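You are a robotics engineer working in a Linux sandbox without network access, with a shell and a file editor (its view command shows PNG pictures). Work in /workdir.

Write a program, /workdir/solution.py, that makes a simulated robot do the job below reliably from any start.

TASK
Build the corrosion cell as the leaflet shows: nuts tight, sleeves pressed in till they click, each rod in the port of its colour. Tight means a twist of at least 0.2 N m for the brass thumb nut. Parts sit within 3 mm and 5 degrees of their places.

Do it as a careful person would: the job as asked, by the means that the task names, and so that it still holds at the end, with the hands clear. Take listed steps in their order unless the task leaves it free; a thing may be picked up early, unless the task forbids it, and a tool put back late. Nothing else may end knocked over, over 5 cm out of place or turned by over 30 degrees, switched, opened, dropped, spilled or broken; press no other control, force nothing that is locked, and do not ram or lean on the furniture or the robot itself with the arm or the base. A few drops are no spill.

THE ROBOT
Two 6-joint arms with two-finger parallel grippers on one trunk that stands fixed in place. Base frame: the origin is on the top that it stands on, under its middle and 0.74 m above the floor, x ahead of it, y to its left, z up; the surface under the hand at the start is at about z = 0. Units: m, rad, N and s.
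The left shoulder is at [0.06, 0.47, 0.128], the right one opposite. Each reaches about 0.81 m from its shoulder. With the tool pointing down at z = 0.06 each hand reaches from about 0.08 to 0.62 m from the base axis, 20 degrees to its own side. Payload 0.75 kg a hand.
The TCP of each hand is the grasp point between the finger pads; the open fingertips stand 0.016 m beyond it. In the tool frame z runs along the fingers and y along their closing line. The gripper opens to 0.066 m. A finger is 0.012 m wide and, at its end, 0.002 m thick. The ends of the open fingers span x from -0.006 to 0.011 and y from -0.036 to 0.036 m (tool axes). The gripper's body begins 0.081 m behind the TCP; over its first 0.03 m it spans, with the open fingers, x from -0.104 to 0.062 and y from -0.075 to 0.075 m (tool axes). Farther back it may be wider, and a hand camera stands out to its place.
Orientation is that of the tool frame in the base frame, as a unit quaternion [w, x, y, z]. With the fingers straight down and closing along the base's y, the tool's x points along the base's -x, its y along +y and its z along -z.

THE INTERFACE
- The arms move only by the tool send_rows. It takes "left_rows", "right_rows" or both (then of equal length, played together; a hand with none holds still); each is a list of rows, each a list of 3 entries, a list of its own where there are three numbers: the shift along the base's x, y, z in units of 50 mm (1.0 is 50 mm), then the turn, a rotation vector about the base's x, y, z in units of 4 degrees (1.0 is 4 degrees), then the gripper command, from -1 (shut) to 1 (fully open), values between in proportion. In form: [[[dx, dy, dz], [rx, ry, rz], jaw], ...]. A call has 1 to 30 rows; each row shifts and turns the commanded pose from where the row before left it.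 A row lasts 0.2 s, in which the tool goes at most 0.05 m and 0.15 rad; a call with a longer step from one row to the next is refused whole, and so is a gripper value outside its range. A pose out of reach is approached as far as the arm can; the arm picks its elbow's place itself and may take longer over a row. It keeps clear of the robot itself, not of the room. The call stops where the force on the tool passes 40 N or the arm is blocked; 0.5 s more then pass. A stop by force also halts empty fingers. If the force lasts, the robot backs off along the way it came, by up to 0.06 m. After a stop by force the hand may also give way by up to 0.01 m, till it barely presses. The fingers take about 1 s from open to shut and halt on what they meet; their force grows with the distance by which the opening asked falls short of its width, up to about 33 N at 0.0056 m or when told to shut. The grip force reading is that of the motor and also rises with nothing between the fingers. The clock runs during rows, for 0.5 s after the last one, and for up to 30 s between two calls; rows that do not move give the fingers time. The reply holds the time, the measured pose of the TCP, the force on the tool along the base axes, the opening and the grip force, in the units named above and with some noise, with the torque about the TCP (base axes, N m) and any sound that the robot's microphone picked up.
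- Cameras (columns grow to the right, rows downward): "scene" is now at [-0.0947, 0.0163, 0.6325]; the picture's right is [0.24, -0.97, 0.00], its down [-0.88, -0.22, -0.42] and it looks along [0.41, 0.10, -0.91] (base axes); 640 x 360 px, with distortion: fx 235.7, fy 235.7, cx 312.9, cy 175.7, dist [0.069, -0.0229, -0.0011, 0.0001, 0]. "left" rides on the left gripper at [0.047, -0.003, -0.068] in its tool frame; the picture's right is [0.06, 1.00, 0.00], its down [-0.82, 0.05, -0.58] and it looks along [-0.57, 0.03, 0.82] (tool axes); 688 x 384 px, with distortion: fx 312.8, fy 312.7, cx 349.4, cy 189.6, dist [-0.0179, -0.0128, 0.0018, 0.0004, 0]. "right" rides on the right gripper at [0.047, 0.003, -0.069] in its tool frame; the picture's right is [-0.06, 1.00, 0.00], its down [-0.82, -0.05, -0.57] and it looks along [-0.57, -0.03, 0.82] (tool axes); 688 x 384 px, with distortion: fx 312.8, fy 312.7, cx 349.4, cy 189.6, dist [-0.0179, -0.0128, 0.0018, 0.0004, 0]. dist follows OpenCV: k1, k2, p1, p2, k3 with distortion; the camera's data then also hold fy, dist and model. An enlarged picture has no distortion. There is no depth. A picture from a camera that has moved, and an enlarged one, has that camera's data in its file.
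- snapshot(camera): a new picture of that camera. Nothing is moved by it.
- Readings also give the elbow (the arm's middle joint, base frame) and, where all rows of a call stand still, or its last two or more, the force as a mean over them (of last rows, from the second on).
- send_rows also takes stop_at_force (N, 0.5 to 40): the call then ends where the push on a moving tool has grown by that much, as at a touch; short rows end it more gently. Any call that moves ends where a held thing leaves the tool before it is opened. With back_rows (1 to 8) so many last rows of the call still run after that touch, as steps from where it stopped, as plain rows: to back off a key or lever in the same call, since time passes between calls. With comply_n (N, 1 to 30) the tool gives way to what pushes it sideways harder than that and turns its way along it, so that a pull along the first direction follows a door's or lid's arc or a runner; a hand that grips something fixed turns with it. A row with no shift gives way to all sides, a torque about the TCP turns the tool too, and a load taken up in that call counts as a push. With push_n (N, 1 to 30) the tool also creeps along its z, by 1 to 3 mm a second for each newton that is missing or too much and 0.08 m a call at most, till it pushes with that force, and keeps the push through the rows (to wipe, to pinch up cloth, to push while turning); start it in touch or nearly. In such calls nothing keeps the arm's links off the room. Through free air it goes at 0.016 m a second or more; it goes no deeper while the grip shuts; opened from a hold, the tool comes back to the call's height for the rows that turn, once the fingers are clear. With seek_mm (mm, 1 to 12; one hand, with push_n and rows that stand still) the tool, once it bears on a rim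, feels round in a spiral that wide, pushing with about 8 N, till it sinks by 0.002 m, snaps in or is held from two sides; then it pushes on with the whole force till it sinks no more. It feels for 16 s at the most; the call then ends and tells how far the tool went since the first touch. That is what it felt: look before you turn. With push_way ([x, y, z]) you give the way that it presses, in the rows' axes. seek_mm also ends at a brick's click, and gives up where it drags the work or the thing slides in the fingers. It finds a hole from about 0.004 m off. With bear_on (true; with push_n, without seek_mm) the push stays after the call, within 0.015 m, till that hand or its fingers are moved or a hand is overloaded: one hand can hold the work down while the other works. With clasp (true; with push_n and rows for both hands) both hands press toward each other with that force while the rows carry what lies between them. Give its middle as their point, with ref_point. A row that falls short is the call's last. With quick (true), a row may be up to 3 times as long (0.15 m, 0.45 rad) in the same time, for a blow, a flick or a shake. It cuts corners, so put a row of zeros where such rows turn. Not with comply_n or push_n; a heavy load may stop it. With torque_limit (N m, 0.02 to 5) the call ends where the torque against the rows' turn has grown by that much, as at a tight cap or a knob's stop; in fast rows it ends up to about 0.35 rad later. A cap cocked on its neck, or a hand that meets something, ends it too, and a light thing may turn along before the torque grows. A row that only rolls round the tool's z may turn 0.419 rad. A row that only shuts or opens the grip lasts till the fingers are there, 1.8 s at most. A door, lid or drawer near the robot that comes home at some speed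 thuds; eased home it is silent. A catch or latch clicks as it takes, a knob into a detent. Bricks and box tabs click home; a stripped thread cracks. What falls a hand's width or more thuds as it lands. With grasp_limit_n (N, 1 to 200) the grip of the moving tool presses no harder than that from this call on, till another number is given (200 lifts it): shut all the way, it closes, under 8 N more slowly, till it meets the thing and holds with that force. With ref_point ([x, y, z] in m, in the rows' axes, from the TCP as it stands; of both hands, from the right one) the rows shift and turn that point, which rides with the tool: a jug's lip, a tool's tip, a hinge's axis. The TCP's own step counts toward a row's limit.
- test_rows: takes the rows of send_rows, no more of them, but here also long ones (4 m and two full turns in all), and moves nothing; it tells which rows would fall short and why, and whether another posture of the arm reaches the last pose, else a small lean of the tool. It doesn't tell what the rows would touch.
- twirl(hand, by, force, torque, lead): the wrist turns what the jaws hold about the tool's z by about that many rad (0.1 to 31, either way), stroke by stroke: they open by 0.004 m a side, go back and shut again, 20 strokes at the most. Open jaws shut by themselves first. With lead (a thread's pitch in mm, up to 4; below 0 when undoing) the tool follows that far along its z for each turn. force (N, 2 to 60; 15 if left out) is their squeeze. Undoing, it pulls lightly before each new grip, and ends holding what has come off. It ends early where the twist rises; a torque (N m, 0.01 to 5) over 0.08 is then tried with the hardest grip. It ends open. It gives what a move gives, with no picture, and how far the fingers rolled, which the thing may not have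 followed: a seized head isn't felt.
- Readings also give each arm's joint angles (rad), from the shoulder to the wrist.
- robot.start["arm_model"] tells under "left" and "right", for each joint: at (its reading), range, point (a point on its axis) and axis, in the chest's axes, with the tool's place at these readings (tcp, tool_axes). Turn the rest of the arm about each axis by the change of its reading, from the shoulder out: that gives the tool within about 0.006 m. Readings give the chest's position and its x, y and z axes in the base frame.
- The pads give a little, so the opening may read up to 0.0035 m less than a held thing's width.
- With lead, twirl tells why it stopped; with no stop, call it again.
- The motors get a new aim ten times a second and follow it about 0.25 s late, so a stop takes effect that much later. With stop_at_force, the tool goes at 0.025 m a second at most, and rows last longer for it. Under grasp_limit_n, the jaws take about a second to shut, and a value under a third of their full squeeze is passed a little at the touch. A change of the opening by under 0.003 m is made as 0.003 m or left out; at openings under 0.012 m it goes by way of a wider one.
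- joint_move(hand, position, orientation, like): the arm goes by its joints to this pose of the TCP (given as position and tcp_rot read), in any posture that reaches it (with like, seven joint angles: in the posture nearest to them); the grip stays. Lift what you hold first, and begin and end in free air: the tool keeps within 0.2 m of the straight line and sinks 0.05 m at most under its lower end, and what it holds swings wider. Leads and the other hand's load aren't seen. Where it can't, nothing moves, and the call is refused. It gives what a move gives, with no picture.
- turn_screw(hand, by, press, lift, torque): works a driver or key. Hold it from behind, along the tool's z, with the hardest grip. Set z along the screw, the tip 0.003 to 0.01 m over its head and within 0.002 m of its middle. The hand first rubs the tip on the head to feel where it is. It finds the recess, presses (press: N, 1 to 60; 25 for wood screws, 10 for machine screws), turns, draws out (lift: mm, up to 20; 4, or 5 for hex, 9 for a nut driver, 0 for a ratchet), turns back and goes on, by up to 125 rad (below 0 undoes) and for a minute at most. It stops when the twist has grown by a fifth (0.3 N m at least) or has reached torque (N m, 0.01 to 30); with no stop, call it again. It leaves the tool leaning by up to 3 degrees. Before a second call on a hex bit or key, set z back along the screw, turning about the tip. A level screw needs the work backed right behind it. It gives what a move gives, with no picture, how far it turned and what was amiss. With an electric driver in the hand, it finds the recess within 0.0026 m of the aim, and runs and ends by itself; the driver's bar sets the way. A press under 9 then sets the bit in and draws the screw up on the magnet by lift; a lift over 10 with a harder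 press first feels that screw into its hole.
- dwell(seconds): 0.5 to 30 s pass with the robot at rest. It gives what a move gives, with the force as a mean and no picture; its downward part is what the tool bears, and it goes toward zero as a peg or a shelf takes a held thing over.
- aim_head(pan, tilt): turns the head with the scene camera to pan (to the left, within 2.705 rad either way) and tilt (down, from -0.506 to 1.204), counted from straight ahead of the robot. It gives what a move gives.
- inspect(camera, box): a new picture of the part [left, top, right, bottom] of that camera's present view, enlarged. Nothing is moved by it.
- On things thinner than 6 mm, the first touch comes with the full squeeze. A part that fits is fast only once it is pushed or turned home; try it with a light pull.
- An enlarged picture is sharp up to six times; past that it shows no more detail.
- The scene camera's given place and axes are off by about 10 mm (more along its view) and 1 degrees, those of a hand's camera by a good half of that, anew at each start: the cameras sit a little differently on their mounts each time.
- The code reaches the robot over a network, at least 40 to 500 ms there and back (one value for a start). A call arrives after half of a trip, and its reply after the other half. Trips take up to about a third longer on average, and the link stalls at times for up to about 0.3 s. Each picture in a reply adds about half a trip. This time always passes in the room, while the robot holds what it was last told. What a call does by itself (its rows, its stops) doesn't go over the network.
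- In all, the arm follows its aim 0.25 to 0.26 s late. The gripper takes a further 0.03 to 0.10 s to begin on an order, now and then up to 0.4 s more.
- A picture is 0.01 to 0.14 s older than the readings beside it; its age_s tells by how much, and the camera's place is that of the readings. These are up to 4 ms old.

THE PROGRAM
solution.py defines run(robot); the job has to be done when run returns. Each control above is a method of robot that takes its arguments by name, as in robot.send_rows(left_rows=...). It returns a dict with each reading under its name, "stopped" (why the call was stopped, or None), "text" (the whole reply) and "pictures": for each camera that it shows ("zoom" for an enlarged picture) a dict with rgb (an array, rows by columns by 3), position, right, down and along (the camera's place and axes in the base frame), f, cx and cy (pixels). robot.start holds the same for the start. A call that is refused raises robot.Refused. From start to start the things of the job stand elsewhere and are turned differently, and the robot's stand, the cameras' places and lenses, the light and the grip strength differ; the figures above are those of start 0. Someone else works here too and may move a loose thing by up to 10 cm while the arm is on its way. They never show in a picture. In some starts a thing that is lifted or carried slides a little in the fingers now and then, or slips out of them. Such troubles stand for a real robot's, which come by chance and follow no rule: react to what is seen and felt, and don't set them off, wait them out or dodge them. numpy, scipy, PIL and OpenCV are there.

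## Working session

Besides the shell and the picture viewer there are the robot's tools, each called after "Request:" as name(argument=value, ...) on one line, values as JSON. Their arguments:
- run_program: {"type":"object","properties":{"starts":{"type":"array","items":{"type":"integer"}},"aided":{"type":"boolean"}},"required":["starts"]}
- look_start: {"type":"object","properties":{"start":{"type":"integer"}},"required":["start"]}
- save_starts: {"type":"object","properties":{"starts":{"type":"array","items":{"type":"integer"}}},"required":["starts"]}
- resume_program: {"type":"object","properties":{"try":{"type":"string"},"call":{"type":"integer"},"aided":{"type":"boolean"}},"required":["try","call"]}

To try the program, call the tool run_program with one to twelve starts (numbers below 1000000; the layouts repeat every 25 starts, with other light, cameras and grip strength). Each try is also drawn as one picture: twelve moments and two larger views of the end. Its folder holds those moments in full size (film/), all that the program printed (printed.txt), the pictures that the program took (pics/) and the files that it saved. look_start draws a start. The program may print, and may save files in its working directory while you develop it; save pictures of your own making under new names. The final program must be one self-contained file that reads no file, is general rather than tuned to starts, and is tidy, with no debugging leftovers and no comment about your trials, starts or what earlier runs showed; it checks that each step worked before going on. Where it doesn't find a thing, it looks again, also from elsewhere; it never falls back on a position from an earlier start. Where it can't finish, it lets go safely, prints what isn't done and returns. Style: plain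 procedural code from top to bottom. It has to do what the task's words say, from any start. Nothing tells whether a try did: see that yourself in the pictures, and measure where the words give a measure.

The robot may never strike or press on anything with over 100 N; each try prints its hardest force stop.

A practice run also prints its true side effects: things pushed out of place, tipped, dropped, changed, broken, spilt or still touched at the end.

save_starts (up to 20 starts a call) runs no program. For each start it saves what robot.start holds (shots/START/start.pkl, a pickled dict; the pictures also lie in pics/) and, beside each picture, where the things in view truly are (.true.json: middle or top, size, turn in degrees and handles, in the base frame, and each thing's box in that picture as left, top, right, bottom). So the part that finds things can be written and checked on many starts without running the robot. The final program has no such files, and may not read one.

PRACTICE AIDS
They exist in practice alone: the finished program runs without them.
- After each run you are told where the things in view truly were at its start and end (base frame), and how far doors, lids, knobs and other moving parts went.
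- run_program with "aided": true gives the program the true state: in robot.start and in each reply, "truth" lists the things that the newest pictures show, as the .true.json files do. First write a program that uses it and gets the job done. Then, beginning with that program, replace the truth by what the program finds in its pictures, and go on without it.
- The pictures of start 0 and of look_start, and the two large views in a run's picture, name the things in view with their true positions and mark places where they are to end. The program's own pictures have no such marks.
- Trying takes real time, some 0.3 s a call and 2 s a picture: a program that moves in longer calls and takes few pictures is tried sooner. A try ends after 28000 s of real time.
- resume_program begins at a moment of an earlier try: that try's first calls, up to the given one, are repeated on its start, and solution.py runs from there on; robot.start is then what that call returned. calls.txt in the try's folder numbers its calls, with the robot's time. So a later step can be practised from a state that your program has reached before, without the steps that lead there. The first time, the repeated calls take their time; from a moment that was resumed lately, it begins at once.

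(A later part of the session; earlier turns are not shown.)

```bash
cd /workdir && sed -n 630,705p runs/078_start224/log.txt | cut -c1-230
```

```text
[780|1458|2168] seated sleeve [-0.18  0.07  0.65]
[780|1458|2168] STEP press_home [] 
[780|1458|2169] UPRIGHT sleeve left -53.828037843564836 9.0 3.5555326765560125
[783|1472|2176] measure lid #136 (376.9 -7.3 93.9 | tilt -0.1 0.0 yaw -3.2) 0.98 was (376.9 -6.5 93.8 | tilt 0.0 0.0 yaw -3.3) 
[787|1479|2180] closed in (0.1 -0.1 1.1 | tilt -0.1 0.0 yaw -0.0)
[789|1481|2182] press 9 [-2.09  2.45 -0.14] [-2.1  3.1  1.6] 0.0127
[790|1482|2185] press 12 [-2.26  2.7  -0.18] [ 3.  -3.2  6.7] 0.0127
[791|1484|2188] press 15 [-2.49  3.06 -0.14] [-7.3  9.4  5.3] 0.0127
[792|1485|2191] press 18 [-2.05  3.43 -0.1 ] [ 6.7 -8.8 16.4] 0.0127
[793|1486|2195] press 21 [-2.46  2.94 -0.86] [-4.3  6.3 12.2] 0.0127
[794|1487|2198] press 24 [-2.73  3.36 -1.44] [  9.1 -13.   22.8] 0.0127
[795|1488|2201] press 27 [-2.78  3.43 -1.18] [ 11.4 -15.4  28. ] 0.0127
[796|1489|2205] press 30 [-3.1   3.92 -0.84] [-3.6  6.2 20.2] 0.0127
[797|1490|2208] press 33 [-2.95  3.69 -1.22] [ 7.6 -9.9 31.7] 0.0127
[798|1491|2212] press 36 [-3.    3.77 -0.72] [-5.7  9.  24.4] 0.0127
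[800|1496|2219] STEP press_home [] 
[800|1496|2219] UPRIGHT sleeve left -56.422618586489925 6.0 2.239528748766567
[802|1499|2222] measure lid #137 (377.0 -7.3 94.1 | tilt -0.1 0.1 yaw -3.2) 1.00 was (376.9 -7.3 93.9 | tilt 0.0 0.0 yaw -3.2) 
[805|1504|2226] closed in (-0.9 -0.6 0.5 | tilt -0.2 -0.0 yaw 0.1)
[807|1508|2232] press 9 [ 0.5  -1.88  0.72] [  7.9 -10.5  16. ] 0.0127
[808|1509|2235] press 12 [ 0.37 -1.67  0.23] [ 0.6 -1.3 13.6] 0.0127
[809|1510|2238] press 15 [ 0.19 -1.36  0.65] [ 4.  -4.7 17.7] 0.0127
[810|1511|2241] press 18 [ 0.04 -1.1   0.62] [ 5.9 -8.1 21.9] 0.0127
[811|1512|2244]    > send_rows F [-5.4, 7.5, 16.4] w 0.0127 | heard: snap
[811|1512|2244] press 21 [ 0.07 -1.15 -1.49] [-5.4  7.5 16.4] 0.0127
[813|1516|2249] STEP press_home [] 
[813|1516|2250] UPRIGHT sleeve left -53.857422395854705 9.0 3.5820715885084224
[815|1519|2253] measure lid #138 (377.0 -6.9 93.9 | tilt -0.1 0.1 yaw -3.3) 0.99 was (377.0 -7.3 94.1 | tilt 0.0 0.0 yaw -3.2) 
[820|1527|2257] closed in (-0.5 0.7 -0.3 | tilt -0.0 0.1 yaw 0.0)
[822|1530|2264] press 15 [ 0.1   0.64 -0.71] [ 0.1  1.3 11.2] 0.0127
[823|1531|2267]    > send_rows F [3.1, -3.2, 30.3] w 0.0127 | heard: snap
[823|1531|2267] press 34 [ 0.73 -0.32 -0.51] [ 3.1 -3.2 30.3] 0.0127
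[824|1532|2270]    > send_rows F [-3.5, 6.4, -1.7] w 0.0127 | stops so far: 1, the hardest at 40 N / stopped in row 1 (left hand): the force on the tool passed its limit at 40 N (the readings are from after the stop); the commande
[824|1532|2270] TROUBLE the left arm was stopped on its way: stopped in row 1 (left hand): the force on the tool passed its limit at 40 N (the readings are from after the stop); the commanded pose is now the measured one File "sol
[826|1535|2274] STEP press_home [] 
[826|1535|2274] UPRIGHT sleeve left -53.83704406743712 9.0 3.5681923981951327
[830|1540|2278] measure lid #139 (376.9 -7.2 93.9 | tilt -0.0 0.0 yaw -3.2) 0.98 was (377.0 -6.9 93.9 | tilt 0.0 0.0 yaw -3.3) 
[834|1546|2281] closed in (-0.9 -0.3 -0.3 | tilt -0.3 0.0 yaw 0.1)
[836|1549|2287] press 15 [ 0.04 -0.48 -0.56] [ 5.  -5.6 13.1] 0.0127
[837|1550|2291]    > send_rows F [-3.0, 5.2, -1.0] w 0.0127 | stops so far: 2, the hardest at 40 N / stopped in row 2 (left hand): the force on the tool passed its limit at 40 N (the readings are from after the stop); the commande
[839|1554|2297] STEP install_next ['green rod'] 
[839|1554|2298] PLAN green rod right [270.  25.] 2.9467401613341786 0
[844|1569|2307] measure green rod #140 (474.7 -317.8 7.3 | tilt -0.2 0.0 yaw 0.0) 0.93 was (468.0 -315.0 6.0 | tilt 0.0 0.0 yaw 0.0) 
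[847|1574|2310] closed in (-0.6 -0.5 0.6 | tilt -0.2 -0.1 yaw 0.1)
[848|1574|2311] measure green rod #141 (474.7 -318.0 6.5 | tilt -0.3 -0.1 yaw 0.0) 0.82 was (474.7 -317.8 7.3 | tilt -0.2 0.0 yaw 0.0) 
[849|1576|2312] closed 0.0145 33.5
[851|1578|2315] load long rod #142 0.90 [ 0.02 -0.06  0.41  0.53 -0.01 -0.  ] (474.6 -319.8 61.0 | tilt -0.2 -0.0 yaw -0.5) 
[853|1585|2323] load long rod #143 0.87 [ 0.04  0.   -0.01 -0.02 -0.03 -0.  ] (376.3 -9.4 148.2 | tilt 0.2 0.6 yaw 142.0) 
[854|1585|2324] measure lid #144 (376.8 -6.1 94.1 | tilt -0.1 0.0 yaw -3.2) 1.00 was (376.9 -7.2 93.9 | tilt 0.0 0.0 yaw -3.2) 
[857|1590|2328] load long rod #145 0.86 [-0.05  0.02  0.1  -0.02  0.09  0.  ] (377.6 -6.6 144.0 | tilt -0.5 -0.7 yaw 141.6) 
[857|1590|2328] line_up [ 2.16 -0.05] 8.0 [-2.35  3.   -4.33 -1.67 -0.72 -0.58]
[859|1593|2331] line_up [-0.56  0.02] 0.6 [ 0.01  9.22 -2.73  1.51  3.04 -0.33]
[861|1595|2333] line_up [0.56 0.19] 4.1 [ 0.22  2.93 -2.   -1.57  0.06  0.56]
[862|1598|2338] dipped to -7.7 of -10.0 [-0.56 -0.73 -7.7 ] [2.  2.2 2.1]
[863|1603|2350] sink -0.4 [3.6 5.1 1.7] 0.0145
[863|1603|2350] lowered to -0.4 [ 0.14  0.01 -0.42] drift [-1.26 -0.28  0.  ]
[867|1608|2358] measure lid #146 (377.0 -5.9 94.3 | tilt 0.0 -0.0 yaw -3.2) 0.98 was (376.8 -6.1 94.1 | tilt 0.0 0.0 yaw -3.2) 
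[868|1608|2359] measure green rod #147 (376.7 -5.8 32.0 | tilt 0.0 -0.1 yaw 141.8) 0.90 was (377.0 -5.9 31.3 | tilt 0.0 0.0 yaw 141.8) 
[868|1608|2359] seated green rod [-0.29 -0.18  0.75]
[868|1608|2359] STEP install_next ['red rod'] 
[868|1608|2359] PLAN red rod right [290.  25.] 3.344554871962162 0
[871|1617|2365] measure red rod #148 (474.2 -363.7 6.2 | tilt -0.2 -0.3 yaw 0.0) 0.94 was (468.0 -361.0 6.0 | tilt 0.0 0.0 yaw 0.0) 
[874|1623|2368] closed in (-0.1 0.5 -0.3 | tilt 0.0 0.1 yaw 0.1)
[875|1623|2369] measure red rod #149 (474.3 -363.7 6.2 | tilt -0.3 -0.4 yaw -0.0) 0.94 was (474.2 -363.7 6.2 | tilt -0.2 -0.3 yaw 0.0) 
[876|1624|2370] closed 0.0146 32.2
[878|1627|2373] load rod #150 0.94 [ 0.76  1.3  -0.35  0.9  -0.05  0.  ] (476.2 -363.8 61.8 | tilt 0.0 -0.1 yaw -0.8) 
[878|1627|2375] route 0.022 0.0 (2, 2, [17, 28, 36, 82, 19, 13])
[881|1636|2383] load rod #151 0.91 [-0.14  0.01  0.3  -0.17  0.23 -0.  ] (387.6 20.6 133.3 | tilt 0.3 0.8 yaw 137.5) 
[882|1636|2384] measure lid #152 (376.3 -6.3 94.2 | tilt -0.0 0.0 yaw -3.2) 1.00 was (377.0 -5.9 94.3 | tilt 0.0 0.0 yaw -3.2) 
[885|1641|2389] load rod #153 0.97 [ 0.02 -0.01 -0.01 -0.08 -0.03 -0.  ] (388.0 23.2 123.0 | tilt -0.4 -0.5 yaw 136.7) 
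[885|1641|2389] line_up [ 0.98 -1.02] 4.9 [-1.12 -0.55 10.56 -2.72 -6.88 -0.29]
[887|1644|2392] line_up [0.02 0.51] 4.1 [  1.22   9.06 -13.82  -1.47   8.78  -0.08]
[888|1646|2397] dipped to -17.3 of -10.0 [  0.12  -0.64 -17.26] [-2.9 -3.3 -4.1]
[889|1651|2410] sink 0.0 [ 1.4  1.5 -1.8] 0.0145
[889|1651|2410] lowered to 0.0 [0.18 0.25 0.04] drift [-1.26 -0.28  0.  ]
[893|1655|2418] measure lid #154 (376.3 -6.1 94.0 | tilt -0.0 0.0 yaw -3.2) 1.00 was (376.3 -6.3 94.2 | tilt 0.0 0.0 yaw -3.2) 
```

```bash
cd /workdir && cat src/i_steps.py
```

```text
# ---------------------------------------------------------------- putting a part in its place

def look_at_cell(arm, heading=0.0):
    """Views the cell from above and measures where it stands."""
    mark = cell_mark(arm["things"])
    travel(arm, viewpoint(arm, apply(the(arm["things"], "stand")["pose"], (0, 0, 0.08)), 0.24, heading))
    locate(arm, mark, 0.012)


def check_seated(arm, part, seat):
    """Looks whether a part that was let go sits on its seat, and if so makes it part of the cell."""
    things, kind = arm["things"], part["kind"]
    stand, pinch = the(things, "stand"), (0, 0, HANDLING[kind]["height"])
    for heading in (None, 0.0, 1.6)[1 if MODELS[kind]["radius"] > 0.02 else 0:]:
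        part["pose"] = stand["pose"] @ seat
        if heading is not None:
            travel(arm, viewpoint(arm, apply(part["pose"], pinch), 0.2, heading))
        if kind != "lid" and in_view(arm, cell_mark(things)):
            locate(arm, cell_mark(things), 0.008)
        part["pose"] = stand["pose"] @ seat
        T = measure(arm, part, 0.008)
        if T is not None:
            error = apply(T, pinch) - apply(part["pose"], pinch)
            note('seated',part['name'],error*1e3)
            if length(error[:2]) < 3 * MM and abs(error[2]) < 3 * MM:
                x, y, _ = apply(inverse(part["pose"]), T[:3, 3])
                part["seat"] = seat @ pose((x, y, 0)) if kind == "jar" else seat
                return
    part["pose"] = T
    raise Trouble("the %s does not sit in its place" % part["name"])


def install(arm, part, how, seat):
    """Takes a loose part and puts it on its seat, which is given in the stand's frame."""
    things, kind = arm["things"], part["kind"]
    stand, handling = the(things, "stand"), HANDLING[kind]
    if kind == "lid" or part["tried"]:
        look_at_cell(arm)
    pick(arm, part, how, aslant=fallen(part["pose"]))
    seat = seat @ turned_to_suit(arm, stand["pose"] @ seat)
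    travel(arm, raised(stand["pose"] @ seat, handling["rise"]) @ inverse(arm["grip"]))
    see_load(arm)
    if kind != "lid" and in_view(arm, cell_mark(things)):
        locate(arm, cell_mark(things), 0.012)
    before = clicks(arm)
    lower(arm, stand["pose"] @ seat, handling["entry"], handling["rest"])
    if kind == "sleeve" and how[2] < 7 * DEG:
        press(arm, stand["pose"] @ seat @ inverse(arm["grip"]), before, GENTLE_PUSHES)
    let_go(arm)
    part["fast"] = clicks(arm) > before if kind == "sleeve" else kind != "nut"
    if clicks(arm) < before:
        in_port(things, "sleeve", seat)["fast"] = False
    check_seated(arm, part, raised(seat, 0.0 if part["fast"] else handling["rest"]))


def in_turn(job, parts, seats):
    """The parts, led by the one for the first seat, in such an order that one hand reaches each part and its seat."""
    cell = the(job["things"], "stand")["pose"]
    costs = [[min(max(0, reach_of(arm, part["pose"]) - 0.5) ** 2 + 3 * max(0, reach_of(arm, cell @ seat) - 0.5) ** 2
                  for arm in job["arms"]) for part in parts] for seat in seats]
    return [parts[i] for i in linear_sum_assignment(costs)[1]]


def free_places(job, part, room):
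    """Places on the bench, well apart, with this much room for a part; those that both hands reach come first."""
    points, places = lattice(0.12, 0.48, -0.36, 0.36, 0, 0, 0.03), []
    points = points[distances(points + 0.01 * UP, obstacles(job["things"], [part])) > room]
    for point in sorted(points, key=lambda p: max(reach_of(arm, pose(p)) for arm in job["arms"])):
        places += [point] if all(length(point - place) > 0.1 for place in places) else []
    return places


def move_to(job, part, places):
    """Stands a part on the first of these poses on the bench that a hand can bring it to. Returns whether it could."""
    for place in places:
        cost, arm, how = plan_grasp(job["arms"], part, part["pose"], place)
        if cost < math.inf:
            note('PLAN','NEARER',arm['side'],np.array(how[1:])/DEG,cost,fmt(place))
            pick(arm, part, how)
            part["home"] = place @ turned_to_suit(arm, place)
            set_down(arm, part["home"])
            part["tried"] = []
            return True
    return False


def bring_nearer(job, part, seat):
    """Moves a part to a free place on the bench from which it can be brought to its seat. Returns whether it could."""
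    points = free_places(job, part, MODELS[part["kind"]]["radius"] + 0.025)[:6]
    places = [upright(*point, yaw_of(part["pose"])) for point in points]
    return move_to(job, part, (place for place in places if plan_grasp(job["arms"], part, place, seat)[0] < math.inf))


def shut_in(job, kind, T):
    """Whether no hand could take a part that stands at T once the lid, with what it carries, is on the stand."""
    things, cell = job["things"], the(job["things"], "stand")["pose"]
    heights = (LID_SEAT, LID_SEAT + 16) if kind == "sleeve" else (LID_SEAT,)
    lids = [dict(the(things, "lid"), pose=raised(cell, z * MM)) for z in heights]
    around = obstacles(lids + [thing for thing in things if thing["kind"] not in LARGE + ("nut", "sleeve")])
    return all(pick_cost(arm, hold, grasp_pose(T, hold, heading, pitch), around) == math.inf
               for pitch in PITCHES for arm in job["arms"] for hold in usual_holds(kind) for heading in HEADINGS)


def make_room(job):
    """Moves the nuts and sleeves that the cell would shut in to free places."""
    things = job["things"]
    find(job, things)
    for part in loose(things, "nut") + loose(things, "sleeve"):
        if len(part["tried"]) < 3 and not fallen(part["pose"]) and shut_in(job, part["kind"], part["pose"]):
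            places = [pose(point) for point in free_places(job, part, 0.07)[:4] + free_places(job, part, 0.045)[:4]]
            places.sort(key=lambda place: plan_grasp(job["arms"], part, part["pose"], place)[0])
            move_to(job, part, (place for place in places if not shut_in(job, part["kind"], place)))


def handy_lies(job, part, places):
    """Poses in which a small part can be laid on one of these places such that a hand can stand it up from there."""
    kind, hold, around, lies = part["kind"], HANDLING[part["kind"]], obstacles(job["things"], [part]), []
    for place in places:
        costs = []
        for heading in HEADINGS[::2]:
            T = resting(kind, rot_z(heading) @ rot_y(math.pi / 2), place)
            if distances(load_points(kind, T)[:, :3], around).min() > 0.015:
                hands = [grasp_pose(T, hold, heading, -0.75), grasp_pose(T, hold, heading + math.pi, 0.75)]
                costs.append((min(aslant_cost(arm, hold, hand, around) for arm in job["arms"] for hand in hands), T))
        lies += [T for cost, T in costs if cost < min(cost for cost, _ in costs) + 1]
    return lies


def rescue(job, part):
    """Moves a small part that has fallen or is hard to get at to a free place. Returns whether it could.

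    The part is stood up if the hand can turn that far, else laid down or left on its head. A rod is always laid down.
    """
    kind, places = part["kind"], (free_places(job, part, 0.07) + free_places(job, part, 0.04))[:5]
    for tilt in (90,) if "rod" in kind else (0, 90, 180):
        targets = handy_lies(job, part, places) if tilt == 90 else [resting(kind, rot_y(tilt * DEG), p) for p in places]
        cost, arm, how, target = plan_righting(job["arms"], part, targets, usual_holds(kind) + other_holds(kind))
        note('PLAN','RESCUE',part['name'],fmt(part['pose']),cost,arm and (arm['side'],how[0]["height"],np.array(how[1:])/DEG,fmt(target)))
        if cost < math.inf:
            pick(arm, part, how, aslant=True)
            part["home"], part["tried"] = target @ turned_to_suit(arm, target), []
            set_down(arm, part["home"])
            return True
    return False


def plan_install(arms, part, seat):
    """The cost of bringing a part straight to its seat, the arm for it and its grip."""
    if part["kind"] in LARGE and (askew(part["kind"], part["pose"]) or part["pose"][2, 3] > 0.006):
        return math.inf, None, None
    if not fallen(part["pose"]):
        return plan_grasp(arms, part, part["pose"], seat)
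    return plan_righting(arms, part, [seat], usual_holds(part["kind"]) if "rod" in part["kind"] else [])[:3]


def make_handier(job, part, seat):
    """Moves a part that no hand can bring straight to its seat. Returns whether it could."""
    if part["kind"] in SMALL and fallen(part["pose"]):
        return rescue(job, part)
    return "rod" not in part["kind"] and (bring_nearer(job, part, seat) or part["kind"] in SMALL and rescue(job, part))


def cut_margins(job, level):
    """Gives up some of the room that is kept round the leaflet and, at the second level, round the grippers."""
    the(job["things"], "leaflet")["doubt"] = -SPARE if level else 0.0
    for arm in job["arms"]:
        arm["slim"] = 0.7 * SPARE if level > 1 else 0.0


def install_next(job, name, seats):
    """Puts one of the loose parts of this name on the first of the seats that are left for them."""
    things = job["things"]
    find(job, things)
    parts = in_turn(job, [thing for thing in things if thing["name"] == name and thing["seat"] is None], seats)
    parts = [part for part in parts if lowest(part["kind"], part["pose"]) > 0.08] or parts
    seat = the(things, "stand")["pose"] @ seats[0]
    for level in range(3):
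        cut_margins(job, level)
        for _ in range(3):
            for part in parts:
                cost, arm, how = plan_install(job["arms"], part, seat)
                note('PLAN',part['name'],arm and arm['side'],how and np.array(how[1:])/DEG,cost,level)
                if cost < math.inf:
                    return install(arm, part, how, seats[0])
            if not any(make_handier(job, part, seat) for part in parts):
                break
    for part in parts:
        part["pose"] = None
    raise Trouble("no hand can bring the %s to its place" % name)


# ---------------------------------------------------------------- working on a part in the cell

def upright_hand(job, part, opening, pose_of, turns):
    """The arm, and heading and pitch, with which a hand works on a part of the cell as nearly upright as can be."""
    around, options = obstacles(job["things"], [part]), []
    for arm in job["arms"]:
        for pitch in np.arange(9) * 1.5 * DEG:
            for heading in bearing(arm["side"], part["pose"][:3, 3]) + np.array(turns):
                T = pose_of(part, heading, pitch)
                cost = pose_cost(arm, [T, backed_off(T, HOVER)], opening, around)
                options.append((cost + 12 * pitch, len(options), arm, heading, pitch))
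    cost, _, arm, heading, pitch = min(options)
    note('UPRIGHT',part['name'],arm['side'],heading/DEG,pitch/DEG,cost)
    if cost == math.inf:
        raise Trouble("no hand reaches the %s in its place" % part["name"])
    return arm, heading, pitch


def hover_over(job, part, opening, pose_of, turns):
    """Brings a hand over a part of the cell, measures the cell, and returns the arm, its heading and its pitch."""
    find(job, job["things"])
    arm, heading, pitch = upright_hand(job, part, opening, pose_of, turns)
    arm["opening"] = opening
    travel(arm, backed_off(pose_of(part, heading, pitch), HOVER))
    locate(arm, cell_mark(job["things"]), 0.012)
    return arm, heading, pitch


# ---------------------------------------------------------------- the sleeves

# The height, on each part, of the face that the fingertips press on, and their opening for it.
PRESSING = {"sleeve": (0.0225, 0.0125), "rod": (0.113, 0.008), "long rod": (0.131, 0.008)}

# Series of pushes in N. Friction shows in the force reading and can end a fine series before a stiff sleeve clicks.
GENTLE_PUSHES, FIRM_PUSHES, HARD_PUSHES = range(9, 39, 3), (15, 34), (15, 40)


def in_port(things, kind, seat):
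    """The part of a kind that sits on the axis of a seat, or None."""
    seated = [thing for thing in things if kind in thing["kind"] and thing["seat"] is not None]
    return next((thing for thing in seated if apart(thing["seat"], seat) < 0.01), None)


def press(arm, T, before, forces):
    """Pushes straight down, ever harder, till one more click is heard or the hand sinks past T."""
    start = arm["q"].copy()
    for force in forces:
        if clicks(arm) > before or hand_at(arm)[2, 3] < T[2, 3] - 0.003 or length(arm["force"]) > 36:
            return
        if play(arm, [start - force * levers(arm, start)[:, 2] / STIFFNESS] * 2):
            return
        note('press',force,(hand_at(arm)[:3,3]-T[:3,3])*1e3,arm['force'],arm['width'])


def fingertips_on(part, heading, pitch):
    """The pose of a hand that bears on the middle of a part's top; if it leans, with its fingertips' lower corners."""
    R, contact = tool_axes(heading, pitch), TIP + (5 * MM * min(1, pitch / (4 * DEG)), 0, 0)
    return pose(apply(part["pose"], (0, 0, PRESSING[part["kind"]][0])) - R @ contact, R)


def press_home(job, sleeve, forces):
    """Presses with the fingertips on a sleeve that stands in its port, or on the cap of the rod in it."""
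    part = in_port(job["things"], "rod", sleeve["seat"]) or sleeve
    arm, heading, pitch = hover_over(job, part, PRESSING[part["kind"]][1], fingertips_on, HEADINGS)
    T, before = fingertips_on(part, heading, pitch), clicks(arm)
    close_in(arm, raised(T, 0.005 if part is sleeve else 0.013))
    dip(arm, hand_at(arm)[2, 3] - T[2, 3] + 0.002)
    press(arm, T, before, forces)
    glide(arm, hand_at(arm))
    lift(arm, 0.05)
    if clicks(arm) > before:
        sleeve["fast"] = True


# ---------------------------------------------------------------- the nuts

LEAD = 1.25 * MM / (2 * math.pi)    # the thread's way for each rad
SNUG, TIGHT, FIRM = 0.1, 0.22, 0.3      # twists in N m; the task asks for 0.2
NUT_OPENING = 0.037


def on_nut(nut, heading, pitch):
    return grasp_pose(nut["pose"], HANDLING["nut"], heading, pitch) @ pose((PAD_MIDDLE, 0, 0))


def nut_height(nut):
    return nut["seat"][2, 3] - NUT_SEAT * MM


def set_nut_height(things, nut, height):
    nut["seat"] = raised(nut["seat"], float(np.clip(height, 0, HANDLING["nut"]["rest"])) - nut_height(nut))
    nut["pose"] = the(things, "stand")["pose"] @ nut["seat"]


def check_on_stud(arm, nut):
    """A nut that is not yet well down its thread can come off."""
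    doubt = [0.003, 0.003, 0.0015, UPRIGHT, UPRIGHT, 0]
    share = search_model(look(arm), MODELS["nut"], nut["pose"], 0.004, doubt, screens(arm["things"], nut))[0][1]
    note('on stud %.2f'%share)
    if share < 0.3:
        nut["pose"] = nut["seat"] = None
        raise Trouble("a nut has come off its stud")


def surround_nut(job, nut):
    """Puts open fingers round a nut on its stud. Returns the arm and the angles between which its hand can roll.

    A stretched arm gives way only sideways, so its fingers have to close about that way or they roll off the nut.
    """
    if nut["seat"] is None:
        seats = [pose(np.array((x, y, NUT_SEAT)) * MM) for x, y in STUDS]
        install_next(job, "nut", [seat for seat in seats if in_port(job["things"], "nut", seat) is None])
    arm, heading, pitch = hover_over(job, nut, NUT_OPENING + 0.003, on_nut, [0.0])
    if nut_height(nut) > 3 * MM:
        check_on_stud(arm, nut)
    arm["hold"] = HANDLING["nut"]
    close_in(arm, on_nut(nut, heading, pitch))
    around, body, span = obstacles(job["things"], [nut]), hand_points(arm, NUT_OPENING)[-len(BODY_POINTS):], []
    for sign in (-1, 1):
        postures = [np.r_[arm["aim"][:5], sign * a] for a in np.arange(0.5, 2.65 if pitch < 4 * DEG else 1, 0.15)]
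        free = [clearance(arm["side"], q, hand_at(arm, q), body, around) > 0.012 for q in postures]
        span.append(postures[max(0, (free + [False]).index(False) - 1)][5])
    note('span',span)
    return arm, span


def check_centred(arm, nut, slack):
    """A hand that turns a nut off its axis would drag the cell along."""
    aside = length(apply(inverse(hand_at(arm)) @ nut["pose"], (0, 0, HANDLING["nut"]["height"]))[:2])
    note('   aside %.1f'%(aside*1e3))
    if aside > slack:
        raise Trouble("the hand has drifted off a nut's axis")


def regrip(arm, nut, angle, force):
    """Lets go of the nut, rolls back to an angle, follows the nut down and grips it again at the right height."""
    above = lambda: hand_at(arm)[2, 3] - on_nut(nut, 0.0, 0.0)[2, 3]
    check_centred(arm, nut, 3.5 * MM)
    set_opening(arm, NUT_OPENING)
    if above() < -2 * MM:
        note('   low %.1f'%(above()*1e3))
        learn_sag(arm, 1.0)
        dip(arm, above() - MM)
    if roll(arm, angle):
        raise Trouble("the fingers met something beside a nut")
    for _ in range(3):
        for attempt in range(4):
            if not -3 * MM < above() < (1.2 + 0.6 * attempt) * MM:
                note('   off by %.1f'%(above()*1e3),(arm['q']-arm['aim'])*1e3)
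                learn_sag(arm, 1.0 if attempt else 0.0)
                dip(arm, above() - np.sign(above()) * 0.5 * MM)
        shut(arm, force)
        note('regrip',(hand_at(arm)[:3,3]-on_nut(nut,0,0)[:3,3])*1e3,arm['width'],arm['reply'][arm['side']+'_grip_force'])
        if grips(arm) and abs(above()) < 4 * MM:
            return check_centred(arm, nut, 3.5 * MM)
        set_opening(arm, NUT_OPENING)
    raise Trouble("the fingers lost a nut")


def turn_nut(arm, nut, angle, step, **limit):
    """Rolls the gripped nut on by an angle. Returns whether the twist reached the limit on the way."""
    start, height = arm["q"][5], nut_height(nut)
    set_nut_height(arm["things"], nut, height - angle * LEAD)
    stopped = roll(arm, arm["aim"][5] + angle, step, **limit)
    note('turned %.2f of %.2f'%(arm['q'][5]-start,angle),limit,'lag %.1f torque %.2f'%((arm['aim'][5]-arm['q'][5])*1e3,arm['reply'][arm['side']+'_ft_torque'][2]),arm['force'],(hand_at(arm)[:3,3]-on_nut(nut,0,0)[:3,3])*1e3)
    set_nut_height(arm["things"], nut, height - (arm["q"][5] - start) * LEAD)
    if not grips(arm) or stopped and "torque" not in stopped:
        raise Trouble("the fingers lost a nut")
    return bool(stopped)


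def leave_nut(arm):
    set_opening(arm, NUT_OPENING)
    lift(arm, 0.05)


def run_down(job, nut):
    """Spins a nut down, with a light grip, till it is a little above the lid, which one nut alone would tilt."""
    arm, (low, high) = surround_nut(job, nut)
    while nut_height(nut) > 1.4 * MM:
        angle = min(high - low, (nut_height(nut) - 1.2 * MM) / LEAD)
        regrip(arm, nut, max(low, min(-angle / 2, high - angle)), 14)
        turn_nut(arm, nut, angle, 0.4)
    leave_nut(arm)


def snug_down(job, nut):
    """Turns a nut till it bears on the lid."""
    arm, (low, high) = surround_nut(job, nut)
    for _ in range(math.ceil(30 / (high - low))):
        regrip(arm, nut, low, 200)
        if turn_nut(arm, nut, high - low, 0.3, torque_limit=SNUG):
            return leave_nut(arm)
    raise Trouble("a nut does not come down on the lid")


def tighten(job, nut):
    """Turns a nut in short strokes, since slipping fingers drag the cell, till it is tight, and then a little more."""
    arm, _ = surround_nut(job, nut)
    for _ in range(12):
        regrip(arm, nut, -0.5, 200)
        if turn_nut(arm, nut, 0.8, 0.1, torque_limit=TIGHT):
            nut["fast"] = True
            turn_nut(arm, nut, 0.45, 0.08, torque_limit=FIRM)
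            return leave_nut(arm)
    raise Trouble("a nut does not get tight")
```

```bash
cd /workdir && cat src/z_main.py && cat src/d_motion.py
```

```text
# ---------------------------------------------------------------- the job

def persist(job, step, *arguments, tries=5):
    """Carries out a step; after trouble it frees the hands and begins the step again."""
    for attempt in range(tries):
        try:
            for arm in job["arms"] if attempt else ():
                back_off(arm)
            note('STEP',step.__name__,[a for a in arguments if isinstance(a,str)],checkpoint(job))
            return step(job, *arguments)
        except (Trouble, job["robot"].Refused) as trouble:
            note('TROUBLE',trouble,trouble_picture(job))
            print("Trouble:", trouble)
    raise Trouble("a step failed %d times" % tries)


def install_all(job, name, places):
    """Puts the parts of a name on their seats, given in mm in the stand's frame."""
    seats = [pose(np.array(place) * MM) for place in places]
    for done in range(len(seats)):
        persist(job, install_next, name, seats[done:], tries=10)


def press_sleeves(job):
    """Presses on the sleeves, on those in doubt first, till there has been a click for every one."""
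    sleeves, arm = [thing for thing in job["things"] if thing["kind"] == "sleeve"], job["arms"][0]
    rounds = [(GENTLE_PUSHES, False)] + [(FIRM_PUSHES, False), (HARD_PUSHES, False)] * 2 + [(FIRM_PUSHES, True)]
    for forces, also_fast in rounds:
        for sleeve in sleeves:
            if clicks(arm) < len(sleeves) and (also_fast or not sleeve["fast"]):
                persist(job, press_home, sleeve, forces, tries=3)
    for sleeve in sleeves:
        sleeve["fast"] = sleeve["fast"] or clicks(arm) >= len(sleeves)


def build_cell(job):
    """The leaflet's steps, in their order."""
    things = job["things"]
    install_all(job, "jar", [(0, 0, JAR_SEAT)])
    install_all(job, "gasket", [(*the(things, "jar")["seat"][:2, 3] / MM, GASKET_SEAT)])
    install_all(job, "lid", [(0, 0, LID_SEAT)])

    install_all(job, "nut", [(x, y, NUT_SEAT) for x, y in STUDS])
    for step in (run_down, snug_down, tighten):
        for nut in [thing for thing in things if thing["kind"] == "nut"]:
            persist(job, step, nut, tries=10)

    install_all(job, "sleeve", [(x, y, LID_SEAT + z - SPIGOT) for _, (x, y, z) in PORTS[::-1]])
    press_sleeves(job)

    for colour in dict(PORTS):
        install_all(job, colour + " rod", [(x, y, ROD_SEAT) for c, (x, y, _) in PORTS if c == colour])
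    press_sleeves(job)


def new_job(robot):
    things, sounds = new_things(), []
    right, left = (new_arm(robot, side, things, sounds) for side in ("right", "left"))
    right["other"], left["other"] = left, right
    return {"robot": robot, "things": things, "arms": [right, left], "eye": np.eye(4),
            "tint": tint_of(robot.start["pictures"]["scene"])}


def clear_the_view(job):
    """Lifts the hands well over the bench, of which nothing is known yet, and turns the head toward it."""
    for arm in job["arms"]:
        if hand_at(arm)[2, 3] < 0.3:
            play_freely(arm, [arm["aim"] - SHOULDER_JOINT * a for a in (0.1, 0.2, 0.3)])
        park(arm)
    job["robot"].aim_head(pan=0.0, tilt=1.0)


def clear_the_hands(job):
    """Puts back what a hand still holds, and lifts the hands away."""
    for arm in job["arms"]:
        back_off(arm)
        park(arm)


def free_the_hands(job):
    """The last resort for a hand that cannot put its load back."""
    for arm in job["arms"]:
        if arm["load"] is not None:
            set_down_here(arm)
        park(arm)


def run(robot):
    job = new_job(robot)
    try:
        persist(job, clear_the_view)
        persist(job, calibrate_all)
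        persist(job, make_room, tries=10)
        build_cell(job)
    except Trouble as trouble:
        print("Stopped:", trouble)
    for step, tries in ((clear_the_hands, 3), (free_the_hands, 1)):
        try:
            persist(job, step, tries=tries)
            break
        except Trouble as trouble:
            print("Stopped:", trouble)
    else:
        print("The hands are not clear.")
    parts = [thing for thing in job["things"] if thing["kind"] in HANDLING]
    undone = [part["name"] + (" not in place" if part["seat"] is None else " not fast")
              for part in parts if part["seat"] is None or not part["fast"]]
    print("Not done: " + ", ".join(undone) if undone else "The cell is built.")
# ---------------------------------------------------------------- moving

ENCODER_STEP = 2 * math.pi / 4096
DITHER = (1.6, -1.4, 1.2, -1.0, 0.8, -0.5, 0.0)
SHOULDER_JOINT = np.eye(6)[1]
STIFFNESS = np.array([43, 240, 210, 10, 30, 9])     # of the joints, in N m/rad
SLACK = 0.005               # by so much a move may pass the limits that its plan had to keep
SMALL_PARTS = 0.018         # a route keeps above this height, for parts that have not been seen


class Trouble(Exception):
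    """A step did not work out as planned."""


def new_arm(robot, side, things, sounds):
    arm = {"robot": robot, "side": side, "things": things, "sounds": sounds, "parked": False,
           "opening": FULL_OPENING, "load": None, "hold": None, "grip": None, "slim": 0.0,
           "base": np.eye(4), "offsets": np.zeros(6), "bias": np.zeros(6), "drift": np.zeros(3),
           "given": CAMERA_MOUNT[side], "fingers": CAMERA_MOUNT[side], "mount": CAMERA_MOUNT[side], "sightings": [],
           "tint": tint_of(robot.start["pictures"][side])}
    take_reply(arm, robot.start)
    lose_command(arm)
    return arm


def listen(arm, reply):
    for line in reply["text"].splitlines():
        if "heard" in line:
            arm["sounds"] += re.findall(r"snap|click|pop", line)
    return reply


def clicks(arm):
    """How many push fits have been heard to click home and not to pop out again."""
    return len(arm["sounds"]) - 2 * arm["sounds"].count("pop")


def encoders(arm):
    """The angles of the arm's six joints as its last move left them."""
    q = np.array(arm["reply"][arm["side"] + "_joint angles"])[[0, 1, 3, 4, 5, 6]]
    return np.round(q / ENCODER_STEP) * ENCODER_STEP * ((-1, 1, 1, -1, 1, -1) if arm["side"] == "left" else 1)


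def take_reply(arm, reply):
    arm["reply"] = reply
    arm["q"] = encoders(arm)
    arm["width"] = reply[arm["side"] + "_gripper_width"]
    arm["force"] = np.array(reply[arm["side"] + "_ft_force"])
    return listen(arm, reply)


def hand_at(arm, q=None):
    """Where the hand truly is at these joint readings (the latest, if none are given)."""
    return arm["base"] @ forward(arm["side"], (arm["q"] if q is None else q) + arm["offsets"])


def camera_at(arm, q=None):
    return hand_at(arm, q) @ arm["mount"]


def reach_of(arm, T):
    return length((T[:3, 3] - SHOULDER[arm["side"]])[:2])


def joints_for(arm, T, slack=0.0):
    """The joint readings that put the hand at T; None if the arm cannot take them, even with some slack (in m)."""
    q = backward(arm["side"], inverse(arm["base"]) @ T)
    if q is None or (q < JOINT_LOW - 5 * slack).any() or (q > JOINT_HIGH + 5 * slack).any():
        return None
    q = q - arm["offsets"]
    return None if reach_of(arm, T) < 0.27 and room_at_base(arm["side"], q) < -2 * MM - slack else q


def need_joints(arm, T):
    q = joints_for(arm, T, SLACK)
    if q is None:
        raise Trouble("a pose is out of the %s arm's reach" % arm["side"])
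    return q


def strain(q):
    """How awkward a posture is: nearly stretched, twisted or close to a joint's end."""
    return (6 * max(0, 0.8 - q[2]) ** 2 + 25 * max(0, 0.56 - q[2]) + 0.3 * q[3] ** 2 + 0.02 * q[5] ** 2
            + 8 * max(0, abs(q[5]) - 2.8) + 8 * max(0, q[4] - 2.05) + 3 * max(0, 0.6 - q[4])
            + 6 * max(0, q[2] - 2.65) + 4 * max(0, -1.3 - q[1]))


def leverage(q):
    """The lever, in m, with which the arm's weight bears on its shoulder."""
    return (rot_y(q[1]) @ UPPER_ARM)[0] + 0.62 * FOREARM * math.sin(q[1] + q[2])


def friction(q):
    """How far each joint trails its command, in rad."""
    return np.array([2.5, 3.3 + 35 * abs(leverage(q)), 8, 3.3, 4.5, 2]) * 0.001


def command_for(arm, q):
    """The pose to command so that the sagging joints come to rest at q."""
    return forward(arm["side"], q - arm["bias"] - np.array([0, 68 * leverage(q) - 2, 6, 0, 2.5, 0]) * 0.001)


def lose_command(arm):
    """After a stop the arm holds about the pose that it stood in, but its command is not known exactly."""
    arm["aim"], arm["command"], arm["sure"] = arm["q"].copy(), command_for(arm, arm["q"]), False


def regain_command(arm):
    """Sets the commanded pose outright, in free air."""
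    side, arm["bias"] = arm["side"], np.zeros(6)
    T = command_for(arm, arm["aim"])
    x, y, z, w = Rotation.from_matrix(T[:3, :3]).as_quat().tolist()
    try:
        reply = arm["robot"].joint_move(hand=side, position=T[:3, 3].tolist(), orientation=[w, x, y, z],
                                        like=list(arm["reply"][side + "_joint angles"]))
        arm["sure"] = not take_reply(arm, reply)["stopped"]
    except arm["robot"].Refused:
        pass
    arm["command"] = T


def rows_between(poses, opening):
    """Rows that lead through these poses."""
    rows, jaw = [], float(np.clip(2 * opening / FULL_OPENING - 1, -1, 1))
    for A, B in zip(poses, poses[1:]):
        shift, turn = B[:3, 3] - A[:3, 3], rot_log(B[:3, :3] @ A[:3, :3].T)
        rolls = length(shift) < 1e-9 and length(np.cross(turn, A[:3, 2])) < 1e-9
        n = max(1, math.ceil(max(length(shift) / 0.048, length(turn) / (0.41 if rolls else 0.145))))
        rows += [[np.round(shift / n / 0.05, 7).tolist(), np.round(turn / n / (4 * DEG), 7).tolist(), jaw]] * n
    return rows


def play(arm, path, **options):
    """Runs the joints through a path, a row for each step. Returns why it stopped, or None."""
    commands = [arm["command"]] + [command_for(arm, q) for q in path]
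    rows, arm["parked"] = rows_between(commands, arm["opening"]), False
    for i in range(0, len(rows), 30):
        reply = take_reply(arm, arm["robot"].send_rows(**{arm["side"] + "_rows": rows[i:i + 30]}, **options))
        if reply["stopped"] or "push_n" in options or "out of reach" in reply["text"]:
            lose_command(arm)
            return reply["stopped"]
    arm["aim"], arm["command"] = np.array(path[-1]), commands[-1]
    return None


def play_freely(arm, path):
    stopped = play(arm, path)
    if stopped:
        raise Trouble("the %s arm was stopped on its way: %s" % (arm["side"], stopped))


def set_opening(arm, opening, **options):
    arm["opening"] = opening
    return play(arm, [arm["aim"]], **options)


def shut(arm, force=200):
    set_opening(arm, 0.0, grasp_limit_n=force)


def roll(arm, to, step=0.4, **options):
    """Turns the last joint alone."""
    start = arm["aim"][5]
    angles = np.linspace(start, to, 1 + math.ceil(abs(to - start) / step + 1e-6))
    return play(arm, [np.r_[arm["aim"][:5], a] for a in angles], **options)


def learn_sag(arm, gain):
    """Takes over a share of the gap between the joints' readings and what the command should give."""
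    gap = gain * (arm["q"] - arm["aim"])
    arm["aim"], arm["bias"] = arm["aim"] + gap, arm["bias"] + gap


def against_friction(start, path):
    """The path with each joint led by its friction while it moves, and centred again at the end."""
    steps = np.diff(np.vstack([start] + list(path)), axis=0)
    lead = friction(path[-1]) * np.tanh(steps * len(path) / 0.002)
    return list(np.array(path) + lead) + [path[-1] + lead[-1], path[-1]]


def poses_toward(arm, T, step):
    """Poses on the straight way from where the hand is aimed to T."""
    A = hand_at(arm, arm["aim"])
    shift, turn = T[:3, 3] - A[:3, 3], rot_log(T[:3, :3] @ A[:3, :3].T)
    n = max(1, math.ceil(max(length(shift) / step, length(turn) / (step * 5))))
    return [pose(A[:3, 3] + shift * t, rot_exp(turn * t) @ A[:3, :3]) for t in np.arange(1, n + 1) / n]


def straight_path(arm, T, step):
    return [need_joints(arm, P) for P in poses_toward(arm, T, step)]


def glide(arm, T, step=0.012):
    """Moves the hand straight to T."""
    play_freely(arm, against_friction(arm["aim"], straight_path(arm, T, step)))


def can_glide(arm, T, step):
    on_the_way = [joints_for(arm, P, SLACK) for P in poses_toward(arm, T, step)]
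    return all(q is not None for q in on_the_way + [joints_for(arm, T)])


def lift(arm, height):
    """Raises the hand from where it stands: straight while the arm reaches, and the rest at the shoulder."""
    T = hand_at(arm)
    straight = next(h for h in np.linspace(height, 0, 9) if h == 0 or can_glide(arm, raised(T, h), 0.01))
    if straight > 0:
        glide(arm, raised(T, straight), 0.01)
    if straight < height:
        play_freely(arm, [arm["aim"] - SHOULDER_JOINT * (height - straight) * t for t in (0.7, 1.4, 2.1)])


def settle(arm, T, level=1.0 * MM, height=1.5 * MM, tries=4):
    """Corrects the hand till it reads as being at T."""
    for attempt in range(tries):
        error = hand_at(arm)[:3, 3] - T[:3, 3]
        if length(error[:2]) < level and abs(error[2]) < height:
            return
        learn_sag(arm, 0.9 if attempt == 0 else 0.6)
        glide(arm, T)


def balls_of(arm):
    balls = hand_points(arm, max(arm["opening"], arm["width"]))
    return balls if arm["load"] is None else np.vstack([balls, load_points(arm["load"]["kind"], arm["grip"])])


def ways_up(arm, q, gap):
    """Ever longer chains of postures that rise from q: straight where that is clear, else aslant or at the shoulder."""
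    chains = [[q]]
    for height in (0.04, 0.04, 0.05, 0.06, 0.07):
        last = chains[-1][-1]
        sideways = [(0, 0)] + [polar(0.4 * height, a) for a in np.arange(6) * math.pi / 3]
        ups = [joints_for(arm, shifted(hand_at(arm, last), (x, y, height))) for x, y in sideways]
        ups = [up for up in ups if up is not None and up[2] > 0.55 and abs(up - last).max() < 0.8]
        ups.append(last + (0, -0.12, 0, 0, min(0.1, max(0, 2.12 - last[4])), 0))
        rooms = [min(0.025, gap(up), 0.006 + gap((last + up) / 2), 0.009 + gap((3 * last + up) / 4)) for up in ups]
        chains.append(chains[-1] + [next(up for up, room in zip(ups, rooms) if room > max(rooms) - 0.003)])
    return chains


def route(arm, goal):
    """Joint waypoints to the goal that keep clear of everything, by way of raised poses where needed."""
    side, start, balls = arm["side"], arm["aim"], balls_of(arm)
    tubes, boxes = obstacles(arm["things"], [arm["load"]])
    around = np.vstack([tubes, (0, 0, -1, SMALL_PARTS, 9, -1)]), boxes
    gap = lambda q: clearance(side, q, hand_at(arm, q), balls, around)
    ends = [(hand_at(arm, q)[:3, 3], min(gap(q), 0.015) - 0.002) for q in (start, goal)]

    @functools.cache
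    def is_clear(a, b, margin):
        a, b = np.array(a), np.array(b)
        n = 2 + int(length((b - a) * (0.6, 0.6, 0.45, 0.2, 0.22, 0.11)) / 0.012)
        for t in sorted(np.arange(1, n + 1) / n, key=lambda t: (t * 7.3) % 1):
            q = a + (b - a) * t
            p = hand_at(arm, q)[:3, 3]
            if gap(q) < min([margin] + [g + 0.15 * max(0, length(p - e) - 0.02) for e, g in ends]):
                return False
        return True

    ups, downs = ways_up(arm, start, gap), ways_up(arm, goal, gap)
    for across, rising in ((0.022, 0.022), (0.022, 0.008), (0.022, 0.0), (0.01, 0.0), (0.003, -0.003)):
        for i, j in sorted(np.ndindex(6, 6), key=lambda ij: (sum(ij), abs(ij[0] - ij[1]))):
            way = ups[i] + downs[j][::-1]
            legs = [(tuple(a), tuple(b)) for a, b in zip(way, way[1:])]
            if is_clear(*legs.pop(i), across) and all(is_clear(*leg, rising) for leg in legs):
                note('route',across,rising,(i,j,[round(gap(q)*1e3) for q in way])) if rising<0.02 else 0
                return way
    raise Trouble("the %s arm finds no clear way" % side)


def travel_joints(arm, goal):
    """Goes to a posture by a clear route, easing in and out."""
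    way = np.array(route(arm, goal))
    marks = [0.0]
    for a, b in zip(way, way[1:]):
        A, B = forward(arm["side"], a), forward(arm["side"], b)
        marks.append(marks[-1] + max(1e-6, length(B[:3, 3] - A[:3, 3]) / 0.04, abs(b - a).max() / 0.14))
    n = math.ceil(marks[-1] * (1.0 if arm["load"] is None else 1.3)) + 3
    pace = np.minimum(1.0, np.minimum(np.arange(1, n + 1), np.arange(n, 0, -1)) / 3)
    at = np.cumsum(pace) / pace.sum() * marks[-1]
    path = np.stack([np.interp(at, marks, way[:, j]) for j in range(6)], 1)
    shake = [goal + (friction(goal) + 0.0015) * a for a in DITHER[2:]]
    if arm["sure"]:
        play_freely(arm, list(path[:-1]) + shake)
    else:
        play_freely(arm, path)
        regain_command(arm)
        play_freely(arm, shake)
    learn_sag(arm, 0.8)


def travel(arm, T):
    park(arm["other"])
    travel_joints(arm, need_joints(arm, T))


def park(arm):
    """Lifts the arm out of the other's way and of the scene camera's view."""
    if not arm["parked"]:
        travel_joints(arm, np.array([0.55 if arm["side"] == "left" else -0.55, -0.35, 1.5, 0.0, 1.75, 0.0]))
        arm["parked"] = True
```

```bash
cd /workdir && python3 - <<'E'
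import glob,cv2,numpy as np
ims=[]
for d in sorted(glob.glob('runs/078_start*')):
    f=sorted(glob.glob(d+'/film/11_*.png'))[0]
    im=cv2.imread(f); im=cv2.resize(im,(520,int(im.shape[0]*520/im.shape[1])),interpolation=cv2.INTER_AREA)
    cv2.putText(im,d.split('_')[-1],(5,20),0,0.6,(0,0,255),2); ims.append(im)
rows=[np.hstack(ims[i:i+3]) for i in range(0,12,3)]
cv2.imwrite('my/ends_078.png',np.vstack(rows)); print(np.vstack(rows).shape)
E
for d in runs/078_start*; do echo -n "$d snaps "; grep -o "heard: .*" $d/log.txt | tr ' ,' '\n\n' | grep -c snap; done; for d in runs/078_start*; do echo -n "$d thuds "; grep -c -i "thud\|crack" $d/log.txt; done
```

```text
(1300, 1560, 3)
runs/078_start174 snaps 6
runs/078_start199 snaps 6
runs/078_start224 snaps 6
runs/078_start282 snaps 6
runs/078_start288 snaps 6
runs/078_start289 snaps 6
runs/078_start294 snaps 6
runs/078_start73 snaps 6
runs/078_start95 snaps 6
runs/078_start96 snaps 6
runs/078_start97 snaps 6
runs/078_start98 snaps 6
runs/078_start174 thuds 0
runs/078_start199 thuds 0
runs/078_start224 thuds 0
runs/078_start282 thuds 0
runs/078_start288 thuds 0
runs/078_start289 thuds 0
runs/078_start294 thuds 0
runs/078_start73 thuds 0
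runs/078_start95 thuds 0
runs/078_start96 thuds 0
runs/078_start97 thuds 0
runs/078_start98 thuds 0
```

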